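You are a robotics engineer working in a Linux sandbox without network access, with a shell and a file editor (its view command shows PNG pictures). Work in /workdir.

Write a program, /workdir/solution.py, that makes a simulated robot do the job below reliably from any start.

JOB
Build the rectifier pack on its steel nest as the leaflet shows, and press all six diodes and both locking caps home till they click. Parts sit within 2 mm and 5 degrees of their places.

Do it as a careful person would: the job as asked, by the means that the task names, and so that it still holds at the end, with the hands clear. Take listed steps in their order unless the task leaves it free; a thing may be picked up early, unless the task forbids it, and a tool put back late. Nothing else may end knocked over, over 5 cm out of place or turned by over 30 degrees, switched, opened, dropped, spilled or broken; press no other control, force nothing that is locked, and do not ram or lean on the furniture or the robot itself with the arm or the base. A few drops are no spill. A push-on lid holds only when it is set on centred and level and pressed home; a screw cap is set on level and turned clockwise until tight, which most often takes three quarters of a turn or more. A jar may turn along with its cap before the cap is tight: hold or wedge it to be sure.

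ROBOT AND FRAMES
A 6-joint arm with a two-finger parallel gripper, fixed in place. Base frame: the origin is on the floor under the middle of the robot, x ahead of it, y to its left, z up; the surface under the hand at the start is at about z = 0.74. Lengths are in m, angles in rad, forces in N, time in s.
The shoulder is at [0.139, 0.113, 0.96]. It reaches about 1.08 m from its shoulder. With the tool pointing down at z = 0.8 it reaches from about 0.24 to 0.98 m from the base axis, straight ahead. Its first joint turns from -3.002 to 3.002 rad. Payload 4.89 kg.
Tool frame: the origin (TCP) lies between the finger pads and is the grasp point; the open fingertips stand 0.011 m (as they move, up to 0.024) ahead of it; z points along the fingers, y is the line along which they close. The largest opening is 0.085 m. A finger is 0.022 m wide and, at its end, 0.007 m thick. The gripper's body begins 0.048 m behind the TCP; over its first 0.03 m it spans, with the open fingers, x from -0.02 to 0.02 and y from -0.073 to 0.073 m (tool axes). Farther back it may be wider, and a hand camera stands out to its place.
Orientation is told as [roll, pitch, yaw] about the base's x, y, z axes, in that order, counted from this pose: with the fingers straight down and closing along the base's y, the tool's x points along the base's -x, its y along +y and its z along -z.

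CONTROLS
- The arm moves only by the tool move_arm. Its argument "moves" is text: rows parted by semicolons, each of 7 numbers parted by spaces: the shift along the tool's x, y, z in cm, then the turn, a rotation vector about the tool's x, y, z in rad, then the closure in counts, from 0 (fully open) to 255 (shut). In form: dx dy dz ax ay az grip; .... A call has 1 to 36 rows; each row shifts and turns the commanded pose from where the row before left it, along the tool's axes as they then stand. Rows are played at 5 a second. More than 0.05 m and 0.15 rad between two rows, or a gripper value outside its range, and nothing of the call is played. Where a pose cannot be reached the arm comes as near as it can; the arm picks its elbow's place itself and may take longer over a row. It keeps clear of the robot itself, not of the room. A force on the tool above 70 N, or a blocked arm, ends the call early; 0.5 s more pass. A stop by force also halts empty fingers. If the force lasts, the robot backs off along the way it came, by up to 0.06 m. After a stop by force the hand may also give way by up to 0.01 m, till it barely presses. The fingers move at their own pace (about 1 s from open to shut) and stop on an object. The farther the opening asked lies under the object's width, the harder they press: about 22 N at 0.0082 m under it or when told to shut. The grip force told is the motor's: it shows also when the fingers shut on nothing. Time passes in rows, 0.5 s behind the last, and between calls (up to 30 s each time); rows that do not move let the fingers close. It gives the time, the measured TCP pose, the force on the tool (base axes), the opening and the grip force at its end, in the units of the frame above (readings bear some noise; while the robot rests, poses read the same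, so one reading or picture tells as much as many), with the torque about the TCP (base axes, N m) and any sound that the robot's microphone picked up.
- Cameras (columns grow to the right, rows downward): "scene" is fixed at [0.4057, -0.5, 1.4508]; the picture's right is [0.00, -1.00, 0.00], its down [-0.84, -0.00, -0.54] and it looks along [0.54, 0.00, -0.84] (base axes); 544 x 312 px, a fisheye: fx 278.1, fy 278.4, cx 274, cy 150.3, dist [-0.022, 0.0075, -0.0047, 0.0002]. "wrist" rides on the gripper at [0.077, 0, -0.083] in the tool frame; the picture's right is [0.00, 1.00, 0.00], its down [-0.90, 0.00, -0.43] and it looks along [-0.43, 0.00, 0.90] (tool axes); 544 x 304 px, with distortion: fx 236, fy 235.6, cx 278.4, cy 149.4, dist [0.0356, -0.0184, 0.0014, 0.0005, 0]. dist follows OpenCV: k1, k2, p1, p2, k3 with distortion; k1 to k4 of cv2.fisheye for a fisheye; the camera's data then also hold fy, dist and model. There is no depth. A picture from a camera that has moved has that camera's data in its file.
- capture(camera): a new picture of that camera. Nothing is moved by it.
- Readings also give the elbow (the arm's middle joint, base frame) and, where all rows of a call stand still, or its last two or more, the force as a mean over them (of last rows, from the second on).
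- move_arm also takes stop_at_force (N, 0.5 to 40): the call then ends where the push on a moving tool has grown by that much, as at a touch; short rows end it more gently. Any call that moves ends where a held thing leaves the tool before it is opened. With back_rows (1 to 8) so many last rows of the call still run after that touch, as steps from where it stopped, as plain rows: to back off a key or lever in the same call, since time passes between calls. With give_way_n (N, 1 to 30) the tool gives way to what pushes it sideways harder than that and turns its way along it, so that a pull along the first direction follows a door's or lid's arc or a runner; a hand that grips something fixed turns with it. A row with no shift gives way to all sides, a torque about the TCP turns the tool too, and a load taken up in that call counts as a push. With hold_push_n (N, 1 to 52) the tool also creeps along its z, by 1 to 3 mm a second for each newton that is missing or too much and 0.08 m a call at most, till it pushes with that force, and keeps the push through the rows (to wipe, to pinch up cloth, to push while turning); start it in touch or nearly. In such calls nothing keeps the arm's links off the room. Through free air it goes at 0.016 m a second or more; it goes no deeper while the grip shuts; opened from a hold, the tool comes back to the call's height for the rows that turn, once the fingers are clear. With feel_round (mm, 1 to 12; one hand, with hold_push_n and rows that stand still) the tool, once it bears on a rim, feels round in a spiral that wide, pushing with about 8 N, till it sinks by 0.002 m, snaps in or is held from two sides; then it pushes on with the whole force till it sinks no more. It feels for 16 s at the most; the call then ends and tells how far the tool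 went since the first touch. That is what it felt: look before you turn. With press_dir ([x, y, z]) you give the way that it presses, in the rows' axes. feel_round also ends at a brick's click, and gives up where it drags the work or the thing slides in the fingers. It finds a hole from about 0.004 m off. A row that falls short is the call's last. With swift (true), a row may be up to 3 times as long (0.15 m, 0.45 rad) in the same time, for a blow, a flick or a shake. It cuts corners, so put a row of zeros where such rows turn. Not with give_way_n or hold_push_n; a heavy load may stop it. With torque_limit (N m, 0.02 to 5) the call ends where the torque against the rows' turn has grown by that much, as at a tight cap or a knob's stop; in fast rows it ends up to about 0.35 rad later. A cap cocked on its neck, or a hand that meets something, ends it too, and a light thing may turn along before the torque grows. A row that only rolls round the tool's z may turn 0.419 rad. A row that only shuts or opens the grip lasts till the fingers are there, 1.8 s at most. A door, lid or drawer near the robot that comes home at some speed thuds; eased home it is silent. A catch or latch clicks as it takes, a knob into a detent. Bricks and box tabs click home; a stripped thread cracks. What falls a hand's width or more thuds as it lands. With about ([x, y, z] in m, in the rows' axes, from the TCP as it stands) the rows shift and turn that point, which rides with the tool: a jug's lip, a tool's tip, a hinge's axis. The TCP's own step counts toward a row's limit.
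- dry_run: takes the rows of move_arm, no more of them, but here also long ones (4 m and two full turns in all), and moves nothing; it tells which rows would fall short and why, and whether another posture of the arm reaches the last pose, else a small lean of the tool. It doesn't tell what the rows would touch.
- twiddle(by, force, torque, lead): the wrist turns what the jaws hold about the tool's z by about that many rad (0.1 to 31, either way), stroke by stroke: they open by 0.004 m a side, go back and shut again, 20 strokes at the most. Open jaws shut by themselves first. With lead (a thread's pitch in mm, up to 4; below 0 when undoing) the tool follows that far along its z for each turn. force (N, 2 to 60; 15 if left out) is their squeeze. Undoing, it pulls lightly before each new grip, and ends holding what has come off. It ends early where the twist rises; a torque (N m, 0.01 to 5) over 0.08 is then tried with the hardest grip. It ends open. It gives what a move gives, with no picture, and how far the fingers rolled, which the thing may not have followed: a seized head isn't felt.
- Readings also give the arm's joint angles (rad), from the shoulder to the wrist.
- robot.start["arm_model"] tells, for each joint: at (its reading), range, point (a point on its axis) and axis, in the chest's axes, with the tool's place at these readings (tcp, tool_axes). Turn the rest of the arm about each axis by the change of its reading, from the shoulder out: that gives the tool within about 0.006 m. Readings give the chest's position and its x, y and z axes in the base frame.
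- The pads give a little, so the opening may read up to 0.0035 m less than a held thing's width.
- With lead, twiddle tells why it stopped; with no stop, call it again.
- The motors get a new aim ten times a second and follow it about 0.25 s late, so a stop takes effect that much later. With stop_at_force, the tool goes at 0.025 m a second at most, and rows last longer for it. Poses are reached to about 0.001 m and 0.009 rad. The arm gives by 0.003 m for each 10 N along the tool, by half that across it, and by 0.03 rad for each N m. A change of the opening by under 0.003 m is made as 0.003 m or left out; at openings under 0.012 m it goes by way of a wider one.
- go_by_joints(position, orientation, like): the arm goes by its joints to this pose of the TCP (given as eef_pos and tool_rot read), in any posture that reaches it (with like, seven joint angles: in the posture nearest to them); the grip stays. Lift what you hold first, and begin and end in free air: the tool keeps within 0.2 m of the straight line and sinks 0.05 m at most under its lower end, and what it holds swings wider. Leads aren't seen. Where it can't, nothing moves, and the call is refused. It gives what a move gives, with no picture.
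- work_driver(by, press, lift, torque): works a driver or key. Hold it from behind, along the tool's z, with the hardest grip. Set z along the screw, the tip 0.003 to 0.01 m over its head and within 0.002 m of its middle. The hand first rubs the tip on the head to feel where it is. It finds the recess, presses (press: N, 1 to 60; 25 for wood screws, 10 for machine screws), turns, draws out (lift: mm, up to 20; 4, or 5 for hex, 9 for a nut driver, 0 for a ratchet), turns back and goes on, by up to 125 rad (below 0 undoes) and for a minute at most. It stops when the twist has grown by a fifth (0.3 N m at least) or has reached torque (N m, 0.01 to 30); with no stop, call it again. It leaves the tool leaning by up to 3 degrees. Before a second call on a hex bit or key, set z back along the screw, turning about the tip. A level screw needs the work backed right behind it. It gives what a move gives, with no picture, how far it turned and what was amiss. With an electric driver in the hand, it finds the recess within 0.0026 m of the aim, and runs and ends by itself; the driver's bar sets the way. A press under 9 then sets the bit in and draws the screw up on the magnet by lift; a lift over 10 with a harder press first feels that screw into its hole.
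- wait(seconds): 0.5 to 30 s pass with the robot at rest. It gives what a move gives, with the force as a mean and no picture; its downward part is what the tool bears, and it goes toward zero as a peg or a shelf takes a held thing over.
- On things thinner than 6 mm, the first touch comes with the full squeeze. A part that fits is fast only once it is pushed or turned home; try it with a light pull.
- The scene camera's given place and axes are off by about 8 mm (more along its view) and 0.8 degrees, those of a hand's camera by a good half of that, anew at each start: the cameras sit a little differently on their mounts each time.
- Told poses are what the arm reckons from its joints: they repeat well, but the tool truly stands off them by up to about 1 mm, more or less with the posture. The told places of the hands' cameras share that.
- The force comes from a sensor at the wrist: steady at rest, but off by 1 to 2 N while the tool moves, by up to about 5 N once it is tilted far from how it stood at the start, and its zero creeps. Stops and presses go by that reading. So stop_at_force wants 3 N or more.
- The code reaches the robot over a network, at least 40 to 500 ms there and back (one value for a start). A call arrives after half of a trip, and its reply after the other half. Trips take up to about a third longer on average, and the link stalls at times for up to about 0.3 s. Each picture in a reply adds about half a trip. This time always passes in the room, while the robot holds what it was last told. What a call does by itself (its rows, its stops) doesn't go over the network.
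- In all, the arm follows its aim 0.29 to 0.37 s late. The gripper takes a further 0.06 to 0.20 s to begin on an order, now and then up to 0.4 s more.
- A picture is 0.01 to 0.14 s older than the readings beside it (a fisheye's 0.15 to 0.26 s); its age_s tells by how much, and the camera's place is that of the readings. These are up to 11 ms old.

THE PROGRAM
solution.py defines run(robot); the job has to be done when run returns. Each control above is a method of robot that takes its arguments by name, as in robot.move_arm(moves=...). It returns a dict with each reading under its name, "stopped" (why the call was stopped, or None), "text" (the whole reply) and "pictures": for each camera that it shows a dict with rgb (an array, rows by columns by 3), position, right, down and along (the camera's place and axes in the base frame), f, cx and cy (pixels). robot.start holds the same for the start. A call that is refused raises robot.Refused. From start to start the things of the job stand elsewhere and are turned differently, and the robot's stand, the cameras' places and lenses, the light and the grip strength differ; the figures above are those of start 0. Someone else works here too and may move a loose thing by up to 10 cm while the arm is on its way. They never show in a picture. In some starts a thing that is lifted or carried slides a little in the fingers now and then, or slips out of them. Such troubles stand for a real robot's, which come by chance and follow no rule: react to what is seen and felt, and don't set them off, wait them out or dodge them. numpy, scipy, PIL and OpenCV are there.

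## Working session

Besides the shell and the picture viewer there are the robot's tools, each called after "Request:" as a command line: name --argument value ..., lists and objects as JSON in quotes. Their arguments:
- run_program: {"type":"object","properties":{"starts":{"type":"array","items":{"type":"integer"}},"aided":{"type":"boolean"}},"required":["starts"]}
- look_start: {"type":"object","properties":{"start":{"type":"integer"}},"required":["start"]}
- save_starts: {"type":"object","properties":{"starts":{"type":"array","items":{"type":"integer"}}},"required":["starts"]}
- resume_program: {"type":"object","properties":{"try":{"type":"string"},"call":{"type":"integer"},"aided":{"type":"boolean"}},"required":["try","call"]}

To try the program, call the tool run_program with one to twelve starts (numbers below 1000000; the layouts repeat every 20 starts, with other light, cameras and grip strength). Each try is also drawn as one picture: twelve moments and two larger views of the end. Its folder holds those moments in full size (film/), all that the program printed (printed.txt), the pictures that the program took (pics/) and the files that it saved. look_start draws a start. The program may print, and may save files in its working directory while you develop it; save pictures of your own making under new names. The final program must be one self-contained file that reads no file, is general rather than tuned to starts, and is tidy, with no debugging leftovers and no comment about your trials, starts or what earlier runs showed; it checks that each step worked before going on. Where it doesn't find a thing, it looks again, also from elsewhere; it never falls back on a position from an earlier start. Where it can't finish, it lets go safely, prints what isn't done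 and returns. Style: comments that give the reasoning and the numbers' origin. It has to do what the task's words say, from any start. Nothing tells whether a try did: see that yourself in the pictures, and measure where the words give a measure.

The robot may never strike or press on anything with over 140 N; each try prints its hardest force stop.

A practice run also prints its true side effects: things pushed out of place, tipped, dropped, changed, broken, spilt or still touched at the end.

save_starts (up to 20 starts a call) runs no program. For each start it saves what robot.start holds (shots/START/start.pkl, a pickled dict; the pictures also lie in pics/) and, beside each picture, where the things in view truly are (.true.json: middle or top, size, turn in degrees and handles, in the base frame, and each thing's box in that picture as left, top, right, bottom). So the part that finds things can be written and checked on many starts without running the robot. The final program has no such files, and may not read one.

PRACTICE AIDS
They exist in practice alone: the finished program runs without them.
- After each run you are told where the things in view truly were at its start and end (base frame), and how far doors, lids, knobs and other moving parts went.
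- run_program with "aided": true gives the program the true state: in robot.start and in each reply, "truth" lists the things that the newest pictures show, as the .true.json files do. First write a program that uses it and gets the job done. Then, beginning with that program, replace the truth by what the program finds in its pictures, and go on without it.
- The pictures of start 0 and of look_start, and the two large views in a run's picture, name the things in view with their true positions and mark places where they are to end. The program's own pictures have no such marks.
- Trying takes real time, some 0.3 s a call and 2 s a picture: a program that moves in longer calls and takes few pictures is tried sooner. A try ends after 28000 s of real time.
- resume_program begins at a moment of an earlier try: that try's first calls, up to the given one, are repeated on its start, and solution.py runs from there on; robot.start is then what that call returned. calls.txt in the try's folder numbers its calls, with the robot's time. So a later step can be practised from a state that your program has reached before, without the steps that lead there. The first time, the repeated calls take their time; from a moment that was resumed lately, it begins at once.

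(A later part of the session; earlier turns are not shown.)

```bash
cd /workdir; cat src/40_vision.py src/50_bench.py
```

```text
# ---------------------------------------------------------------- pictures

# Log ratios green/red and green/blue of the bench's mat under white light.
MAT_TINT = np.array([0.235, 0.145])
CAMERA_AXES = np.array([[0, -0.9026, -0.4305], [1, 0, 0], [0, -0.4305, 0.9026]])  # as told
MOUNT = pose(CAMERA_MOUNT, CAMERA_AXES)


def tint_of(rgb):
    log = np.log(rgb + 4)
    return log[..., 1:2] - log[..., ::2]


def pad_strips(gap):
    """The pads' bare metal sides, which face the camera, in the tool frame (measured in pictures)."""
    pads, half, tip, face = Shape("pads"), gap / 2 / MM, tip_ahead(gap) / MM, np.array([1.0, 0, 0])
    for side in (-1, 1):
        inner, outer = side * (half + 1.54), side * (half + 6.74)
        for y in (inner, outer):
            pads.line([11.2, y, tip - 5], [11.2, y, tip - 35], face, face, 14)
        for z in (tip - 3.22, tip - 37.26):
            pads.line([11.2, inner + side, z], [11.2, outer - side, z], face, face, 5)
    return pads


class Camera:
    """The wrist camera: its colour balance and how it truly sits on its mount."""

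    def __init__(self, arm):
        self.arm = arm
        self.correction = np.eye(4)
        self.gains = np.ones(3, np.float32)
        self.finger_pictures = []

    def take(self):
        data = self.arm.robot.capture(camera="wrist")["pictures"]["wrist"]
        self.arm.note_bias(data)
        return Picture(self, data, self.arm.gap)

    def learn(self, picture):
        """Improves balance and mount from a picture with the fingers wide open; returns it redone.

        The mat's own colour is known, so its tint gives the colour cast. The camera sits
        some 5 mm off its told place; the pads show where, to 0.3 mm near the fingertips.
        """
        tint = tint_of(picture.soft)[picture.mat & picture.open]
        if len(tint) > 2000:
            red, blue = np.exp(np.median(tint, 0) - MAT_TINT)
            self.gains = self.gains * np.array([red, 1, blue], np.float32)
        own = copy.copy(picture)
        own.told, own.open = MOUNT, np.ones_like(picture.open)
        self.finger_pictures.append(own)
        pads, pictures = pad_strips(picture.gap), self.finger_pictures
        across = lattice(*[np.arange(-12, 12.1, 0.5) * MM] * 2) @ CAMERA_AXES[:, :2].T
        guesses, self.correction = [MOUNT @ inv(MOUNT @ self.correction)], np.eye(4)
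        guesses += [best_shift(pads, pose(CAMERA_AXES[:, 2] * depth), own, across)
                    for depth in np.arange(-18, 18.1, 2) * MM]
        guesses = [fit(pads, T, [own], [3 * MM] * 3 + [0.006] * 3, (3, 2)) for T in guesses]
        best = max(guesses, key=lambda T: sum(p.agreement(pads, T) for p in pictures))
        best = fit(pads, pose(best[:3, 3]), pictures, [3 * MM] * 3 + [0.006] * 3, (3, 2, 1.5))
        self.correction = inv(MOUNT) @ inv(best) @ MOUNT
        return Picture(self, picture.data, picture.gap)


class Picture:
    def __init__(self, camera, data, gap):
        self.camera, self.data, self.gap = camera, data, gap
        axes = Rotation.from_matrix(np.c_[data["right"], data["down"], data["along"]]).as_matrix()
        self.told = pose(data["position"], axes)
        self.tool = self.told @ inv(MOUNT)
        rgb = data["rgb"].astype(np.float32) * camera.gains
        self.sharp = cv2.GaussianBlur(rgb, (0, 0), 0.6)
        self.soft = cv2.GaussianBlur(rgb, (0, 0), 1.0)
        tint = tint_of(self.soft)
        # Greenness is 0.19 on the mat in any light, 0.1 or less on floor, walls and parts.
        self.mat = tint.mean(2) - 0.5 * np.maximum(abs(tint[..., 0] - tint[..., 1] - 0.09) - 0.2, 0) > 0.125
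        self.open = self.beside_fingers()

    def colours(self):
        """How like each of the parts' colours each pixel is, 0 to 1 (tints measured in pictures)."""
        tint, value = tint_of(self.soft), self.soft.max(2)
        mat = (self.mat & self.open).astype(np.float32)
        usual = np.median(value[mat > 0]) if mat.any() else value.mean()
        level = value * (cv2.blur(mat, (61, 61)) + 0.02) / (cv2.blur(value * mat, (61, 61)) + 0.02 * usual)

        def near(middle, spread):
            return np.exp(-0.25 * ((((tint - middle) / spread) ** 2).sum(2)) ** 2)

        def ramp(image, zero, one):
            return np.clip((image - zero) / (one - zero), 0, 1)

        glare = ramp(self.data["rgb"].min(2).astype(np.float32), 215, 235)
        warmth = tint[..., 1] - tint[..., 0]
        red = ramp(tint[..., 0] + 0.7 * tint[..., 1], -0.3, -0.7)
        brass = ramp(tint[..., 1] + 2 * tint[..., 0], 0.1, 0.3)
        return {"copper": ramp(warmth, 0.2, 0.5) * (1 - brass) * (1 - red),
                "red": red,
                "blue": near([0.58, -0.55], [0.25, 0.25]),
                "black": ramp(level, 0.85, 0.5) * near([-0.03, 0.05], [0.15, 0.17]),
                "cream": np.maximum(ramp(level, 0.45, 0.7) * near([0.01, 0.16], [0.07, 0.047]), glare),
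                "metal": near([0.02, 0.035], [0.09, 0.065])}

    def telling(self, shape):
        """The colour by which a cap or a diode is first noticed."""
        return self.colours["cream"] if shape is CAP else self.colours["copper"] + self.colours["red"]

    def slopes(self):
        """The colour gradient's squares and product (xx, xy, yy) at each pixel."""
        x, y = (cv2.Sobel(self.sharp, cv2.CV_32F, *way) / 8 for way in ((1, 0), (0, 1)))
        return [(a * b).sum(2) * self.open for a, b in ((x, x), (x, y), (y, y))]

    def likeness(self, shape, T, shifts=np.zeros((1, 3)), others=()):
        """How well the picture shows a diode or cap at T moved by each of the shifts; a true one gets 0.6 or more.

        Counted are its colours on its surface, edges along its lines, and none of its colours just outside.
        """
        eye, middle = apply(inv(T), self.eye[:3, 3]), apply(T, UP * 6 * MM)
        moves = (self.project(middle + shifts) - self.project(middle))[:, None]
        colour = 1.0
        for name, skin in shape.skin.items():
            weight = np.maximum((unit(eye - skin[:, :3]) * skin[:, 3:]).sum(1), 0) * ~shape.hides(skin[:, :3], eye)
            pixels = self.project(apply(T, skin[:, :3])) + moves
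            like = np.where(self.shows(pixels), self.sample(self.colours[name], pixels), 0.15)
            colour = colour * ((like @ weight + 0.2) / (weight.sum() + 0.4)) ** (1 / len(shape.skin))
        _, pixels, normals = self.edge_points(shape, T, others)
        if len(pixels) < 10:
            return np.zeros(len(shifts))
        xx, xy, yy = (self.sample(image, pixels + moves) for image in self.slopes)
        across = np.maximum(normals[:, 0] ** 2 * xx + 2 * normals.prod(1) * xy + normals[:, 1] ** 2 * yy, 0)
        slope = np.maximum(np.sqrt(across) - np.sqrt(np.maximum(xx + yy - across, 0)), 0)
        hull = cv2.convexHull(self.project(apply(T, shape.edges[:, :3])).astype(np.float32))[:, 0]
        halo = hull + 3 * unit(hull - hull.mean(0)) + moves
        return 0.6 * (colour + (slope / (slope + 8)).mean(1) - self.sample(self.telling(shape), halo).mean(1))

    @property
    def eye(self):
        return self.told @ self.camera.correction

    def project(self, points):
        local = apply(inv(self.eye), points)
        x, y = np.moveaxis(np.clip(local[..., :2] / np.maximum(local[..., 2:], 1e-3), -1.5, 1.5), -1, 0)
        k1, k2, p1, p2, k3 = self.data["dist"]
        r = x * x + y * y
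        gain = 1 + r * (k1 + r * (k2 + r * k3))
        u = x * gain + 2 * p1 * x * y + p2 * (r + 2 * x * x)
        v = y * gain + p1 * (r + 2 * y * y) + 2 * p2 * x * y
        return np.stack([u * self.data["f"] + self.data["cx"], v * self.data["fy"] + self.data["cy"]], -1)

    def rays(self, pixels):
        """The pixels' lines of sight in the camera's frame."""
        d = self.data
        matrix = np.array([[d["f"], 0, d["cx"]], [0, d["fy"], d["cy"]], [0, 0, 1.0]])
        ideal = cv2.undistortPoints(np.array(pixels, float).reshape(-1, 1, 2), matrix, np.array(d["dist"], float))
        return np.c_[ideal[:, 0], np.ones(len(ideal))]

    def ground(self, rays, z):
        """Where the lines of sight meet the height z."""
        rays = rays @ self.eye[:3, :3].T
        return self.eye[:3, 3] + rays * (z - self.eye[2, 3]) / np.minimum(rays[:, 2:], -1e-3)

    def beside_fingers(self):
        """Pixels that the gripper leaves free: pad, finger and linkage as three blocks a side."""
        free = np.ones(self.mat.shape, np.uint8)
        half, tip = self.gap / 2 / MM, tip_ahead(self.gap) / MM
        pad = [half, half + 7]
        blocks = (np.vstack([lattice([-11, 11], pad, [tip - 2, tip - 45]), lattice([-9, 9], pad, [tip])]),
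                  lattice([-8, 8], [half, half + 15], [tip - 15, tip - 60]),
                  np.vstack([lattice([-15, 15], [half - 2, half + 29], [tip - 46]),
                             lattice([-16, 16], [0, 68], [-66])]))
        for block in blocks:
            for side in (-1, 1):
                pixels = self.project(apply(self.tool, block * [MM, side * MM, MM]))
                cv2.fillConvexPoly(free, cv2.convexHull(np.round(pixels).astype(np.int32)), 0)
        return cv2.erode(free, disc(1), borderValue=0).astype(bool)

    def sample(self, image, pixels):
        if pixels.size == 0:
            return np.zeros(pixels.shape[:-1])
        rows = pixels.astype(np.float32).reshape(-1, *pixels.shape[-2:])
        return cv2.remap(image.astype(np.float32, copy=False), rows, None, cv2.INTER_LINEAR).reshape(pixels.shape[:-1])

    def shows(self, pixels):
        return self.sample(self.open, pixels) > 0.99

    def edge_points(self, shape, T, others=()):
        """The shape's visible edge points with their pixels and the normals there."""
        eye = self.eye[:3, 3]
        points, along = shape.seen_from(apply(inv(T), eye))
        points, along = apply(T, points), along @ T[:3, :3].T
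        pixels = self.project(points)
        keep = self.shows(pixels)
        for other, place in others:
            keep &= ~other.hides(apply(inv(place), points), apply(inv(place), eye), 0.7 * MM)
        points, along, pixels = points[keep], along[keep], pixels[keep]
        tangent = unit(self.project(points + along * 0.1 * MM) - pixels)
        return points, pixels, np.c_[-tangent[:, 1], tangent[:, 0]]

    def contrast(self, pixels, normals, reach):
        """Colour gradient along each normal, every quarter pixel out to reach."""
        steps = np.arange(-reach - 0.5, reach + 0.51, 0.25)
        profile = 0
        for aside in (-0.8, 0, 0.8):
            line = (pixels + aside * normals[:, ::-1] * [-1, 1])[:, None] + steps[:, None] * normals[:, None]
            line = line.astype(np.float32)
            profile = profile + cv2.remap(self.sharp, line[..., 0], line[..., 1], cv2.INTER_CUBIC) / 3
        return steps[2:-2], np.linalg.norm(profile[:, 4:] - profile[:, :-4], axis=2)

    def pull(self, points, normals):
        """How far each edge moves across itself, in pixels, per m that its point moves."""
        local = apply(inv(self.eye), points)
        across = np.c_[normals, -(normals * local[:, :2]).sum(1) / local[:, 2]]
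        return (across * self.data["f"] / local[:, 2:]) @ self.eye[:3, :3].T

    def match(self, shape, T, reach, others=()):
        """Finds the nearest strong edge for each edge point: points, pulls, misses (px), weights."""
        points, pixels, normals = self.edge_points(shape, T, others)
        if len(points) < 5:
            return np.zeros((1, 3)), np.zeros((1, 3)), np.full(1, 9.0), np.zeros(1)
        steps, slope = self.contrast(pixels, normals, reach)
        peak = (slope[:, 1:-1] >= slope[:, 2:]) & (slope[:, 1:-1] > slope[:, :-2])
        score = peak * slope[:, 1:-1] * np.exp(-0.5 * (steps[1:-1] / (0.6 * reach)) ** 2)
        row, best = np.arange(len(points)), score.argmax(1) + 1
        a, b, c = slope[row, best - 1], slope[row, best], slope[row, best + 1]
        found = score.max(1) > 0
        miss = np.where(found, steps[best] + 0.125 * (a - c) / np.minimum(a - 2 * b + c, -1e-6), reach)
        weight = found * np.clip((b - 2) / 14, 0, 1) / (1 + (miss / (0.25 * reach)) ** 2)
        return points, self.pull(points, normals), miss, weight

    def agreement(self, shape, T, others=()):
        """0 to 1: how much of the shape's edges the picture shows, right where they should be."""
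        return float(self.match(shape, T, 2.0, others)[3].mean())


EDGE_NOISE = 0.5  # px; wider than the scatter of one point, since neighbours err alike


def fit(shape, T, pictures, spread, reaches=(4, 2.5, 1.5), others=(), axes=np.eye(3)):
    """Refines a pose on the edges in the pictures.

    spread tells how far T may be off, as three shifts and three turns in the given axes.
    """
    basis = np.kron(np.eye(2), axes) * np.array(spread, float)
    prior, amount = T, np.zeros(6)
    for reach in np.repeat(reaches, 2):
        normal, right = np.eye(6), -amount
        for picture in pictures:
            points, pull, miss, weight = picture.match(shape, T, reach, others)
            J = np.c_[pull, np.cross(points - T[:3, 3], pull)] @ basis / EDGE_NOISE
            normal = normal + J.T @ (J * weight[:, None])
            right = right + J.T @ (weight * miss / EDGE_NOISE)
        amount = amount + np.linalg.solve(normal, right)
        T = nudged(prior, basis @ amount)
    return T


def best_shift(shape, T, picture, shifts, others=()):
    """Of T moved by each of the shifts (rows of 3 or 6), the one with most edge under its lines."""
    points, pixels, normals = picture.edge_points(shape, T, others)
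    if len(points) < 5:
        return T
    shifts = np.pad(shifts, ((0, 0), (0, 6 - shifts.shape[1])))
    pull = picture.pull(points, normals)
    moves = np.c_[pull, np.cross(points - T[:3, 3], pull)] @ shifts.T
    steps, slope = picture.contrast(pixels, normals, np.ceil(min(abs(moves).max() + 1, 40)))
    slope = slope / (slope + 15)  # so that a few glints do not outvote the rest
    index = np.clip(np.round((moves - steps[0]) * 4).astype(int), 0, len(steps) - 1)
    return nudged(T, shifts[np.take_along_axis(slope, index, 1).sum(0).argmax()])


def most_like(shape, T, picture, shifts, others=()):
    """Of T moved by each of the shifts, the best likeness and its pose."""
    likeness = picture.likeness(shape, T, shifts, others)
    return float(likeness.max()), shifted(T, shifts[likeness.argmax()])


class PlanView:
    """A grid of square cells on a level plane, along the axes of a frame."""

    def __init__(self, frame, xs, ys, cell):
        self.frame, self.cell, self.corner = frame, cell, np.array([xs[0], ys[0]])
        self.x, self.y = np.arange(*xs, cell), np.arange(*ys, cell)
        self.shape = (len(self.x), len(self.y))
        self.points = apply(frame, lattice(self.x, self.y, [0])).reshape(*self.shape, 3)

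    def index(self, points):
        cells = np.round((apply(inv(self.frame), points)[..., :2] - self.corner) / self.cell).astype(int)
< truncated lines 291-323 >
...hanging below
CLUTTER = 19 * MM  # height given to all that is not mat and not known; the cartons are about as tall
BOARD_LEAN, BOARD_TOP = 22 * DEG, 0.27  # the leaflets' stands, measured in pictures


def hand_balls(gap):
    """Balls (x, y, z, radius in the tool frame) that hold fingers, knuckles, body and camera."""
    half, tip = gap / 2 / MM, tip_ahead(gap) / MM
    pairs = [(0, half + 3, tip - 8, 13), (0, half + 8, tip - 30, 15), (0, half + 16, tip - 55, 18), (0, 46, -66, 24)]
    return np.array(pairs + [(x, -y, z, r) for x, y, z, r in pairs]
                    + [(0, 0, -90, 43), (0, 0, -140, 45), (0, 0, -190, 50), (80, 0, -92, 36)]) * MM


def hand_points(gap):
    """Points on the pads, the fingers' thick part, the knuckles, the body and the camera, in the tool frame."""
    half, tip = gap / 2 / MM, tip_ahead(gap) / MM
    side = np.vstack([lattice(np.linspace(-11, 11, 7), [half, half + 3.5, half + 7], [tip]),
                      lattice([-11, 11], [half, half + 7], tip - np.arange(6, 40, 6)),
                      lattice([-9, 0, 9], [half + 15], [tip - 9, tip - 19, tip - 32]),
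                      lattice([-16, 0, 16], [half, half + 15, half + 29], [tip - 46]),
                      lattice([-20, 20], [0, 20, 40, 62], [-48, -63, -78]),
                      lattice([-42, 42], [0, 20], [-78, -100, -125]),
                      lattice([62, 95], [0, 22], [-75, -100])])
    return np.vstack([side, side * [1, -1, 1]]) * MM


class Relief:
    """Heights over a plan; tells how much room points have sideways."""

    def __init__(self, plan, heights):
        self.plan, self.heights, self.levels, self.distances = plan, heights, np.unique(heights), {}

    def room(self, points):
        """The least room along the last axis but one of the points."""
        cells = self.plan.index(points)
        level = np.searchsorted(self.levels, points[..., 2] - 0.2 * MM).clip(1)
        room = np.full(level.shape, 1.0)
        for k in np.unique(level[level < len(self.levels)]):
            if k not in self.distances:
                lower = (self.heights < self.levels[k]).astype(np.uint8)
                self.distances[k] = cv2.distanceTransform(lower, cv2.DIST_L2, 5) * self.plan.cell
            room = np.where(level == k, self.distances[k][cells], room)
        return room.min(-1)


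class Bench:
    """What stands still: the nest with what is built on it, the leaflets and the walls."""

    def __init__(self, arm, camera):
        self.arm, self.camera = arm, camera
        self.nest = None
        self.built = [(NEST, np.eye(4))]  # shapes with their poses in the nest's frame
        self.sides = None  # the mat's ends along the nest's y; walls may stand there
        self.door_frame = 28 * MM  # how much farther the links keep off: a door frame stands proud of the wall
        self.boards = []  # leaflets: frame at the foot's middle with x pointing back, and half width
        self.plan = self.mat = None  # the map: where bare mat was last seen

    @property
    def z(self):
        return BENCH_Z if self.nest is None else self.nest[2, 3]

    @property
    def yaw(self):
        return heading(self.nest[:3, 0])

    @property
    def solids(self):
        return [(shape, self.nest @ T) for shape, T in self.built]

    def top(self, points, grow=0.0):
        """The height of the bench, or of what is built on it, over these points."""
        top = np.full(points.shape[:-1], self.z)
        for shape, T in self.solids:
            top = np.maximum(top, T[2, 3] + shape.height(apply(inv(T), points), grow))
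        return top

    def clearance(self, T, gap):
        """How far hand and links keep off bench, walls and leaflets, beyond a margin; -1 out of reach."""
        links = self.arm.links(T)
        if links is None or self.sides is None:
            return -1.0 if links is None else 1.0
        elbow, end, bend, wrist = links
        balls = hand_balls(gap)
        centres = np.vstack([apply(T, balls[:, :3]), elbow, (elbow + end) / 2, end, bend, wrist])
        radii = np.r_[balls[:, 3], 0.08, 0.05, 0.085, 0.07, 0.07]  # the joints' housings
        y = apply(inv(self.nest), centres)[:, 1]
        off_walls = np.minimum(y - self.sides[0], self.sides[1] - y) - radii - 20 * MM
        off_walls[-5:] -= self.door_frame
        gaps = [off_walls, centres[-5:, 2] - radii[-5:] - self.z - 30 * MM]
        for frame, half in self.boards:
            x, y, z = apply(inv(frame), centres).T
            before = z * np.sin(BOARD_LEAN) - x * np.cos(BOARD_LEAN)
            outside = np.maximum([before, abs(y) - half, z - BOARD_TOP], 0)
            gaps.append(np.linalg.norm(outside, axis=0) - radii - 5 * MM)
        return np.concatenate(gaps).min()

    def clear(self, T, gap):
        return self.clearance(T, gap) > 0

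    def view(self, target, distance, yaw, pitch):
        """A clear pose that has the target in the picture's middle, as like the one asked as can be."""
        changes = lattice(np.arange(0, 50, 5), [0, 20, -20, 45, -45, 90, -90, 135, -135])
        for less, turn in sorted(changes, key=lambda change: change[0] + abs(change[1])):
            axes = hand_axes(yaw + turn * DEG, pitch - less * DEG)
            T = pose(target - axes @ (CAMERA_AXES[:, 2] * distance + CAMERA_MOUNT), axes)
            if self.clear(T, self.arm.gap):
                return T
        raise Trouble("no clear place to look from")

    def aloft(self, T):
        return raised(T, max(0.0, self.z + TRAVEL - apply(T, UP * tip_ahead(self.arm.gap))[2]))

    def above(self, T):
        """Drawn back along the fingers to the height for travel."""
        return shifted(T, T[:3, 2] * (self.aloft(T)[2, 3] - T[2, 3]) / T[2, 2])

    def way_to(self, goal):
        """Up, across and down; where the hand would swing into something, it turns before the nest."""
        arm = self.arm
        start, end = self.aloft(arm.aim), self.aloft(goal)
        ways = [[end]]
        for x in (-0.06, -0.14):
            hub = np.r_[apply(self.nest, [x, 0, 0])[:2], max(start[2, 3], end[2, 3])]
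            first, second = pose(hub, start[:3, :3]), pose(hub, end[:3, :3])
            ways += [[first, end], [second, end], [first, second, end]]
        least = min(0.0, self.clearance(start, arm.gap)) - 2 * MM  # where it is too near, it may still leave
        for way in ways:
            legs = zip([start] + way, way)
            if all(self.clearance(T, arm.gap) > least for a, b in legs for T in arm.between(a, b, 0.02, 0.1)):
                return [start, *way, goal]
        raise Trouble("there is no clear way for the arm")

    def travel(self, goal):
        step = offset(goal, self.arm.aim)
        straight = np.hypot(*step[:2]) < 4 * MM and np.linalg.norm(step[3:]) < 5 * DEG
        try:
            self.arm.move(*([goal] if straight else self.way_to(goal)))
        except Trouble as trouble:
            if "on something outside" in str(trouble):  # a link has met something: keep farther off from now on
                self.door_frame += 20 * MM
            raise

    def look(self, T=None):
        """Takes a picture with an empty hand, from T if given, and brings the map up to date."""
        if T is not None:
            self.travel(T)
        picture = self.camera.take()
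        self.note(picture)
        return picture

    def note(self, picture, held=()):
        mat, seen = self.plan.draw(picture, picture.mat)
        seen &= ~self.hidden(picture.eye, self.plan.points, held, 3 * MM, 0.15)
        self.mat[seen] = mat[seen] > 0.5

    @staticmethod
    def hidden(eye, points, things, grow, reach=15 * MM):
        """Which of the points (in rows of any shape) the things hide from an eye."""
        hidden = np.zeros(points.shape[:-1], bool)
        for shape, T in things:
            near = np.linalg.norm(points - T[:3, 3], axis=-1) < 2 * abs(shape.edges[:, :3]).max() + reach
            hidden[near] |= shape.hides(apply(inv(T), points[near]), apply(inv(T), eye[:3, 3]), grow)
        return hidden

    def relief(self, eye=None, wanted=()):
        """Heights of all that is in the fingers' way, bar the wanted things as they were seen from eye."""
        points, free = self.plan.points, self.mat.copy()
        if eye is not None:
            below = eye[:3, 3] + (points - eye[:3, 3]) * (self.z - eye[2, 3]) / (points[..., 2:] - eye[2, 3])
            free |= self.hidden(eye, below, [self.solids[0], *wanted], 2 * MM)
        free = cv2.morphologyEx(free.astype(np.uint8), cv2.MORPH_CLOSE, disc(1)) > 0
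        heights = np.where(free, self.z, self.z + CLUTTER)
        near = np.linalg.norm(points - self.nest[:3, 3], axis=2) < 0.125
        top = self.top(points[near])
        heights[near] = np.where(top > self.z, top, heights[near])
        return Relief(self.plan, heights)

    # -- the first look round

    def find_nest(self):
        """The nest is the dark oblong on the mat; looks until it has seen that from right above."""
        arm, camera = self.arm, self.camera
        plan = PlanView(flat(UP * (BENCH_Z + NEST_TOP / 2)), (-1.2, 1.2), (-1.2, 1.2), 5 * MM)
        mat, votes, pictures = np.zeros(plan.shape, np.uint8), np.zeros(plan.shape), []
        picture = Picture(camera, arm.robot.start["pictures"]["wrist"], arm.gap)
        arm.move(pose([*arm.aim[:2, 3], BENCH_Z + 0.38], arm.aim[:3, :3]))  # above the leaflets
        above = None
        for aside in (0, 0.15, -0.1, 0.3, 0, -0.2, 0.45, 0):
            picture = camera.learn(picture)
            pictures.append(picture)
            green, seen = plan.draw(picture, picture.mat)
            mat |= cv2.morphologyEx((seen & (green > 0.5)).astype(np.uint8), cv2.MORPH_OPEN, disc(3))
            grey = plan.draw(picture, picture.colours["metal"])[0]
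            votes[seen] = (grey - green)[seen]
            middle, score = arm.aim[:3, 3], 0
            if mat.any():
                middle = plan.points[mat > 0].mean(0)
                hull = cv2.fillConvexPoly(np.zeros_like(mat), cv2.convexHull(cv2.findNonZero(mat)), 1)
                score, T = search_outline(plan, votes * hull, NEST, np.arange(0, 180, 5) * DEG)
            if score > 0.7:
                centre, yaw = apply(T, NEST.boxes[0, :3] * [1, 1, 0]), heading(T[:3, 0])
                yaw += np.pi * (polar(1, yaw) @ centre < 0)  # it faces the robot, as the leaflet does
                nest = flat([*centre[:2], BENCH_Z], yaw) @ pose(-NEST.boxes[0, :3] * [1, 1, 0])
                if above is not None and apart(above, centre) < 0.05:
                    return nest, pictures
                above = centre
                arm.move(self.view(apply(nest, [0.04, 0, 0]), 0.46, yaw, 15 * DEG))
            else:
                yaw = heading(middle) + aside
                arm.move(self.view(polar(np.clip(np.hypot(*middle[:2]), 0.6, 0.8), yaw, BENCH_Z), 0.5, yaw, 0))
            picture = camera.take()
        raise Trouble("the steel nest is not to be seen")

    def map_room(self, pictures):
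        """Walls are taken to stand at the mat's ends; a leaflet's foot is a long line with white behind it."""
        plan = PlanView(self.nest, (-0.1, 0.45), (-0.8, 0.9), 3 * MM)
        mat, white = np.zeros((2, *plan.shape), np.uint8)
        for picture in pictures:
            green, seen = plan.draw(picture, picture.mat)
            mat |= cv2.morphologyEx((seen & (green > 0.5)).astype(np.uint8), cv2.MORPH_OPEN, disc(2))
            white |= seen & (plan.draw(picture, np.maximum(picture.colours["metal"], picture.colours["cream"]))[0] > 0.5)
        covered = plan.y[mat.sum(0) > 10]
        self.sides, self.boards = (covered.min(), covered.max()), []
        foot = (mat & (1 - np.roll(mat, -1, 0)) & np.roll(white, -3, 0) & (1 - np.roll(mat, -12, 0))) > 0
        points = apply(inv(self.nest), plan.points[foot])
        points = points[points[:, 0] > 0.09]  # behind the nest
        for _ in range(3):
            slopes, places = np.arange(-25, 25.1, 0.5) * DEG, np.arange(-0.3, 0.8, 2 * MM)
            counts = [np.histogram(points @ polar(1, a), places)[0] for a in slopes]
            i, j = np.unravel_index(cv2.blur(np.array(counts, float), (3, 1)).argmax(), np.shape(counts))
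            frame = flat(polar(places[j] + MM, slopes[i]), slopes[i])
            x, y, _ = apply(inv(frame), points).T
            line = y[abs(x) < 4 * MM]
            if len(line) * plan.cell < 0.06:
                break
            # The fingers hide stretches of a foot, so it counts as going on until mat shows behind it.
            along = np.arange(-1.2, 1.2, plan.cell)
            ends = along[mat[plan.index(apply(self.nest @ frame, lattice([12 * MM], along, [0])))] > 0]
            ends = np.r_[along[0], ends, along[-1]]
            k = np.histogram(line, ends)[0].argmax()
            middle, half = (ends[k] + ends[k + 1]) / 2, (ends[k + 1] - ends[k]) / 2
            self.boards.append((self.nest @ frame @ pose([0, middle, 0]), half))
            points = points[(x < -8 * MM) | (abs(y - middle) > half + 0.15 * (x > 8 * MM))]

    def on_board(self, picture, point):
        """Whether a leaflet stands between the camera and this point."""
        for frame, half in self.boards:
            eye, far = apply(inv(frame), [picture.eye[:3, 3], point])
            front = np.array([-np.cos(BOARD_LEAN), 0, np.sin(BOARD_LEAN)])
            if far @ front < 0 < eye @ front:
                crossing = eye + (far - eye) * (eye @ front) / ((eye - far) @ front)
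                if abs(crossing[1]) < half + 10 * MM:
                    return True
        return False

    def survey(self):
        """Finds the nest, the room round it and, by a touch, its height. Returns the wide pictures."""
        arm = self.arm
        self.nest, pictures = self.find_nest()
        self.plan = PlanView(raised(self.nest, 6 * MM), (-0.3, 0.3), (-0.55, 0.5), MM)
        self.mat = np.zeros(self.plan.shape, bool)
        for y, distance in ((0.22, 0.34), (-0.12, 0.34)):
            arm.move(self.view(apply(self.nest, [0.06, y, 0]), distance, self.yaw, 15 * DEG))
            pictures.append(self.camera.learn(self.camera.take()))
        self.map_room(pictures[-3:])
        close = []
        for distance, pitch in ((0.22, 20), (0.17, 0)):
            self.travel(self.view(apply(self.nest, [0.02, 0, NEST_TOP]), distance, self.yaw, pitch * DEG))
            close.append(self.camera.learn(self.camera.take()))
        self.nest = fit(NEST, self.nest, close, [0.01, 0.01, 0.002, 0, 0, 0.05], (12, 6, 3, 2))
        arm.open_to(10 * MM)
        self.travel(tips_at(apply(self.nest, [0, 0, NEST_TOP + 6 * MM]), hand_axes(self.yaw), arm.gap))
        if arm.feel(-UP * 12 * MM, 4) and abs(arm.tips[2] - NEST_TOP - self.z) < 2.5 * MM:
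            self.nest[2, 3] = arm.tips[2] - NEST_TOP
        self.nest = fit(NEST, self.nest, close, [0.002, 0.002, 0, 0, 0, 0.01], (2, 1.5))
        for picture in pictures[-3:] + close:
            self.note(picture)
        return pictures[-3:] + close
```

```bash
cd /workdir; tail -n 32 src/40_vision.py; head -n 8 src/50_bench.py; cat src/60_find.py src/70_grips.py
```

```text
        self.points = apply(frame, lattice(self.x, self.y, [0])).reshape(*self.shape, 3)

    def index(self, points):
        cells = np.round((apply(inv(self.frame), points)[..., :2] - self.corner) / self.cell).astype(int)
        return tuple(np.moveaxis(np.clip(cells, 0, np.array(self.shape) - 1), -1, 0))

    def draw(self, picture, image):
        """The image as it lies on the plane, and which cells it covers."""
        pixels = picture.project(self.points)
        steep = unit(picture.eye[:3, 3] - self.points)[..., 2] > 0.45
        return picture.sample(image, pixels), picture.shows(pixels) & steep


def search_outline(plan, votes, shape, yaws):
    """Slides and turns a shape's outline over a plan of votes (+1 like the thing, -1 like the mat).

    Returns the best score (1 is perfect) and its pose on the plan.
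    """
    radius = int((abs(shape.edges[:, :2]).max() * 1.2 + 20 * MM) / plan.cell)
    cells = np.arange(-radius, radius + 1) * plan.cell
    points = lattice(cells, cells, [0]).reshape(len(cells), len(cells), 3)
    body, near, far = (shape.height(points, grow * MM) > 0 for grow in (0, 4, 12))
    margin = far & ~near
    outline = (body / body.sum() - margin / margin.sum()).astype(np.float32) / 2
    best = (-1.0, None)
    for yaw in yaws:
        mask = cv2.warpAffine(outline, cv2.getRotationMatrix2D((radius, radius), yaw / DEG, 1), outline.shape)
        score = cv2.filter2D(votes.astype(np.float32), -1, mask, borderType=cv2.BORDER_CONSTANT)
        cell = np.unravel_index(score.argmax(), score.shape)
        if score[cell] > best[0]:
            best = (float(score[cell]), pose(plan.points[cell], plan.frame[:3, :3] @ rot(UP * yaw)))
    return best


# ---------------------------------------------------------------- the bench

TRAVEL = 62 * MM  # fingertips over the bench: clears the posts (44 mm) with a diode hanging below
CLUTTER = 19 * MM  # height given to all that is not mat and not known; the cartons are about as tall
BOARD_LEAN, BOARD_TOP = 22 * DEG, 0.27  # the leaflets' stands, measured in pictures



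# ---------------------------------------------------------------- finding loose parts

# Seen from close by, true diodes score 0.67 or more and true caps 0.94 or more.
LEAST_LIKENESS = {BLACK: 0.55, RED: 0.55, CAP: 0.8}


def radius_of(shape):
    return shape.drums[:, 4].max()


def length_of(shape):
    return shape.drums[shape.drums[:, 4] > MM, 3].max()


def is_upright(T):
    return T[2, 2] > 0.9


def middle_of(shape, T):
    return T[:3, 3] if shape.ring else apply(T, UP * length_of(shape) / 2)


def outline_of(shape, T):
    return apply(T, shape.outline)


def lying(shape, place, yaw):
    """A diode or cap on its side with its middle over a place and its top toward yaw."""
    return pose(place + UP * radius_of(shape) - polar(length_of(shape) / 2, yaw), rot(UP * yaw) @ rot([0, np.pi / 2, 0]))


def at_rest(shape, T, z):
    """How a part that is let go at T comes to rest at the height z."""
    if shape.ring or T[2, 2] > 0.7:
        return flat([*T[:2, 3], z], heading(T[:3, 0]))
    return lying(shape, np.r_[middle_of(shape, T)[:2], z], heading(T[:3, 2]))


def find_plate(bench, picture, shape):
    """The plate's pose on the bench as the picture shows it, with a score, in a list of one or none."""
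    top = raised(bench.nest, shape.ring[3])
    plan = PlanView(top, (-0.3, 0.3), (bench.sides[0], 0.5), 2.5 * MM)
    votes, seen = plan.draw(picture, picture.colours[shape.colour] - picture.mat)
    votes = votes * seen
    votes[bench.hidden(picture.eye, plan.points, bench.solids, MM)] = -0.3
    score, T = search_outline(plan, votes, shape, np.arange(0, 360, 5) * DEG)
    if score < 0.5:
        return []
    T = raised(T, -shape.ring[3])
    T = fit(shape, T, [picture], [4 * MM, 4 * MM, 0, 0, 0, 5 * DEG], (6, 3, 2, 1.5), bench.solids)
    return [(score, T)] if picture.agreement(shape, T, bench.solids) > 0.3 else []


def loose_colour(bench, picture, shape):
    """Pixels with the colour of a cap or a diode that nothing on the pack accounts for."""
    mask = ((picture.telling(shape) > 0.4) & picture.open).astype(np.uint8)
    patches = [outline_of(other, T) for other, T in bench.solids if other.skin]
    patches += [apply(T @ flat(tab[:3], tab[3]), lattice(*[[-1, 1]] * 3) * tab[4:])
                for other, T in bench.solids if other is FRAME for tab in other.boxes]
    for patch in patches:
        hull = cv2.convexHull(np.round(picture.project(patch)).astype(np.int32))
        cv2.polylines(cv2.fillConvexPoly(mask, hull, 0), [hull], True, 0, 4)
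    return mask


def blobs(bench, picture, shape):
    """Lines of sight to the patches with about the size and colour of a cap or a diode's base."""
    count, _, stats, middles = cv2.connectedComponentsWithStats(loose_colour(bench, picture, shape))
    taken = []
    for area, middle in sorted(zip(stats[1:, cv2.CC_STAT_AREA], middles[1:]), key=lambda blob: -blob[0]):
        if area < 6:
            break
        ray = picture.rays([middle])
        point = picture.ground(ray, bench.z + 6 * MM)[0]
        size = area * (apply(inv(picture.eye), point)[2] / picture.data["f"] / MM) ** 2 / np.linalg.norm(ray)
        x, y, _ = apply(inv(bench.nest), point)
        steep = unit(picture.eye[:3, 3] - point)[2] > 0.5
        on_bench = abs(x) < 0.3 and bench.sides[0] < y < 0.5 and not bench.on_board(picture, point)
        fresh = all(apart(point, other) > 8 * MM for other in taken)
        if steep and on_bench and fresh and (60 if shape is CAP else 4) < size < 600:
            taken.append(point)
            yield ray


def round_pose(picture, shape, place):
    """Likeness and pose of a diode or cap at about this place, standing or lying."""
    wide, fine = (lattice(steps * MM, steps * MM, [0]) for steps in (np.arange(-8, 8.1), np.arange(-1.2, 1.3, 0.3)))
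    poses = [lying(shape, place, yaw) for yaw in np.arange(0, 360, 20) * DEG]
    guesses = sorted((most_like(shape, T, picture, wide) for T in poses), key=lambda guess: -guess[0])[:3]
    found = []
    for _, T in [most_like(shape, flat(place), picture, wide)] + guesses:
        turns = np.zeros(1) if is_upright(T) else np.arange(-10, 11, 5) * DEG
        turned = [nudged(T, np.r_[-6 * MM * turn * np.cross(UP, T[:3, 2]), UP * turn]) for turn in turns]
        score, T = max((most_like(shape, T, picture, fine) for T in turned), key=lambda guess: guess[0])
        score += 0.06 * (shape is CAP and is_upright(T))  # a cap looks much the same either way, and mostly stands
        found.append((score, fit(shape, T, [picture], [0.5 * MM, 0.5 * MM, 0, 0, 0, turns.max() / 3], (1.5,))))
    return max(found, key=lambda guess: guess[0])


def find_round(bench, picture, shape):
    """Scores and poses of the diodes of one colour, or caps, that the picture shows on the mat."""
    found = []
    for ray in blobs(bench, picture, shape):
        point = picture.ground(ray, bench.z + 6 * MM)
        if not bench.hidden(picture.eye, point, bench.solids, 0.0)[0]:
            score, T = round_pose(picture, shape, point[0] - UP * 6 * MM)
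            shown = picture.shows(picture.project(apply(T, shape.edges[:, :3]))).mean()
            if score > LEAST_LIKENESS[shape] and shown > 0.7:
                found.append((score, T))
    return found


def find(bench, picture, shape):
    return (find_plate if shape.ring else find_round)(bench, picture, shape)


# ---------------------------------------------------------------- finding parts that have fallen on something

def free_pose(pictures, shape, point, others):
    """Likeness and pose of a diode or cap near a point, in any attitude, from two pictures."""
    def best(axes, middle, shifts):
        T = pose(middle - axes[:, 2] * length_of(shape) / 2, axes)
        scores = np.array([picture.likeness(shape, T, shifts, others) for picture in pictures])
        score = (scores.mean(0) + scores.min(0)) / 2
        return score.max(), shifted(T, shifts[score.argmax()])

    wide, fine = (lattice(*[steps * MM] * 3) for steps in (np.arange(-6, 6.1, 1.5), np.arange(-1.5, 1.6, 0.5)))
    attitudes = [np.eye(3)] + [rot(UP * yaw) @ rot([0, tilt * DEG, 0])
                               for tilt, count in ((25, 6), (55, 10), (90, 14), (120, 10))
                               for yaw in spaced(0, 2 * np.pi, count)]
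    found = []
    for score, T in sorted((best(axes, point, wide) for axes in attitudes), key=lambda guess: -guess[0])[:3]:
        for step in (10 * DEG, 5 * DEG):
            turns = lattice([-step, 0, step], [-step, 0, step], [0])
            score, T = max((best(T[:3, :3] @ rot(turn), middle_of(shape, T), fine) for turn in turns),
                           key=lambda guess: guess[0])
        found.append((score, T))
    return max(found, key=lambda guess: guess[0])


def stray_rounds(bench, pictures, shape, known):
    """Scores and poses of diodes or caps other than the known; a blob's depth is where the other picture has colour too."""
    taken = [middle_of(shape, T) for T in known]
    for first, second in (pictures, pictures[::-1]):
        colour = cv2.GaussianBlur(loose_colour(bench, second, shape).astype(np.float32), (0, 0), 3)
        for ray in blobs(bench, first, shape):
            line = np.vstack([first.ground(ray, bench.z + z) for z in np.arange(4, 60) * MM])
            likely = second.sample(colour, second.project(line)) * (line[:, 2] > bench.top(line) - 10 * MM)
            point = line[likely.argmax()]
            if likely.max() > 0.05 and all(np.linalg.norm(point - other) > 9 * MM for other in taken):
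                taken.append(point)
                score, T = free_pose(pictures, shape, point, bench.solids)
                fitted = [middle_of(other, place) for other, place in bench.solids if other.skin]
                if all(np.linalg.norm(middle_of(shape, T) - other) > 9 * MM for other in fitted):
                    yield score, T


def find_stray(bench, pictures, shape, known):
    """The pose of a part that rests on something else than the mat, from two pictures; or None."""
    if shape.ring:
        return None
    found = [(score, T) for score, T in stray_rounds(bench, pictures, shape, known)
             if score > LEAST_LIKENESS[shape] - 0.1 and middle_of(shape, T)[2] > bench.z + 8.5 * MM]
    return max(found, key=lambda guess: guess[0])[1] if found else None


# ---------------------------------------------------------------- grips

TIPS_UP = 1.3 * MM  # fingertips over the underside of a plate or a lying part
# Fingertips over an upright part's underside: as high as can be, for the fins, but with 4.5 mm
# of the part between the pads, since they ride up over less than 2.5 mm.
GRIP_HEIGHT = {BLACK: 8.3 * MM, RED: 8.3 * MM, CAP: 6 * MM}
TILT = 62 * DEG  # a part let go 28 degrees off upright falls onto its base; it would topple from 49

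# What a grip is good for: to put the part in its place, to tip it over, or only to bring it into the open.
PUT, TIP, SHIFT = "put", "tip", "shift"
# Lean in degrees and the pads' shift along themselves in mm; leaning pads take the part with their lower corner.
ROUGH_HOLDS = ((0, 0), (0, 4), (0, -4), (0, 8), (0, -8), (10, -4), (-10, 4), (20, -6), (-20, 6), (35, -8), (-35, 8))


class Grip:
    """A way to hold a part: the tool's pose, the part's pose in the tool and its width between the pads."""

    def __init__(self, use, shape, T, tips, axes, width, cost=0.0):
        self.use, self.shape, self.width, self.cost = use, shape, width, cost
        self.tool = tips_at(tips, axes, width)
        self.held = inv(self.tool) @ T
        self.opening = width + 10 * MM

    def tool_for(self, T):
        """The tool's pose that has the held part at T."""
        return T @ inv(self.held)


def plate_grips(use, shape, T, tips_up=TIPS_UP):
    """Across the ring, clear of any tabs; the flat inner pad meets the hollow side with both its edges."""
    inner, outer, half, _ = shape.ring
    near, last = np.sqrt(inner ** 2 - PAD_HALF ** 2), half - np.arcsin((PAD_HALF + 3 * MM) / inner)
    tabs = shape.boxes[np.hypot(*shape.boxes[:, :2].T) > outer, 3]
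    return [Grip(use, shape, T, apply(T, polar((near + outer) / 2, angle, tips_up)),
                 T[:3, :3] @ hand_axes(angle + side * np.pi / 2), outer - near, abs(angle))
            for angle in np.arange(-80, 80.1, 2.5) * DEG for side in (-1, 1)
            if abs(angle) < last and (abs(tabs - angle) * outer > PAD_HALF + 4 * MM).all()]


def proper_grips(shape, T):
    """Grips that bring the job on, for a part that rests on the mat."""
    if shape.ring:
        return plate_grips(PUT, shape, T)
    if is_upright(T):
        width = 2 * shape.drums[shape.drums[:, 4] > MM, 4].min()
        return [Grip(PUT, shape, flat(T[:3, 3], yaw), T[:3, 3] + UP * GRIP_HEIGHT[shape], hand_axes(yaw), width)
                for yaw in np.arange(0, 360, 15) * DEG]
    # Lying: with the camera on the side of its top, and its base just past the pads' edge, it can be stood up.
    base, grips = T[:3, 3] + UP * (TIPS_UP - radius_of(shape)), []
    for turn in (0, -8, 8, -16, 16):
        yaw = heading(-T[:3, 2]) + turn * DEG
        tips = base + polar(3 * MM, heading(T[:3, 2])) - polar(PAD_HALF - 2.5 * MM, yaw)
        grips.append(Grip(TIP, shape, T, tips, hand_axes(yaw), width_along(shape, T, hand_axes(yaw)[:, 1]), abs(turn) / 3))
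    return grips


def width_along(shape, T, way):
    return np.ptp(outline_of(shape, T) @ way)


def rough_grips(shape, T):
    """Any hold at all: from every side, near the pads' edge, leaning, or less deep."""
    if shape.ring:
        return plate_grips(SHIFT, shape, T)
    outline, middle, grips = outline_of(shape, T), middle_of(shape, T), []
    depths = (TIPS_UP, 3.5 * MM) + (GRIP_HEIGHT[shape],) * int(abs(T[2, 2]) > 0.7)
    for yaw, (lean, along), up in itertools.product(np.arange(0, 360, 15) * DEG, ROUGH_HOLDS, depths):
        axes = hand_axes(yaw, lean * DEG)
        across = (outline - middle) @ axes[:, 1]
        tips = middle + axes[:, 1] * (across.max() + across.min()) / 2 + polar(along * MM, yaw)
        tips[2] = outline[:, 2].min() + up + PAD_HALF * abs(axes[2, 0])
        askew = abs(np.arcsin(T[:3, 2] @ axes[:, 1]))
        cost = 2 * min(askew, np.pi / 2 - askew + 0.3) + abs(lean) / 10 + abs(along) / 6 + up / MM / 3
        grips.append(Grip(SHIFT, shape, T, tips, axes, np.ptp(across), cost))
    return grips
```

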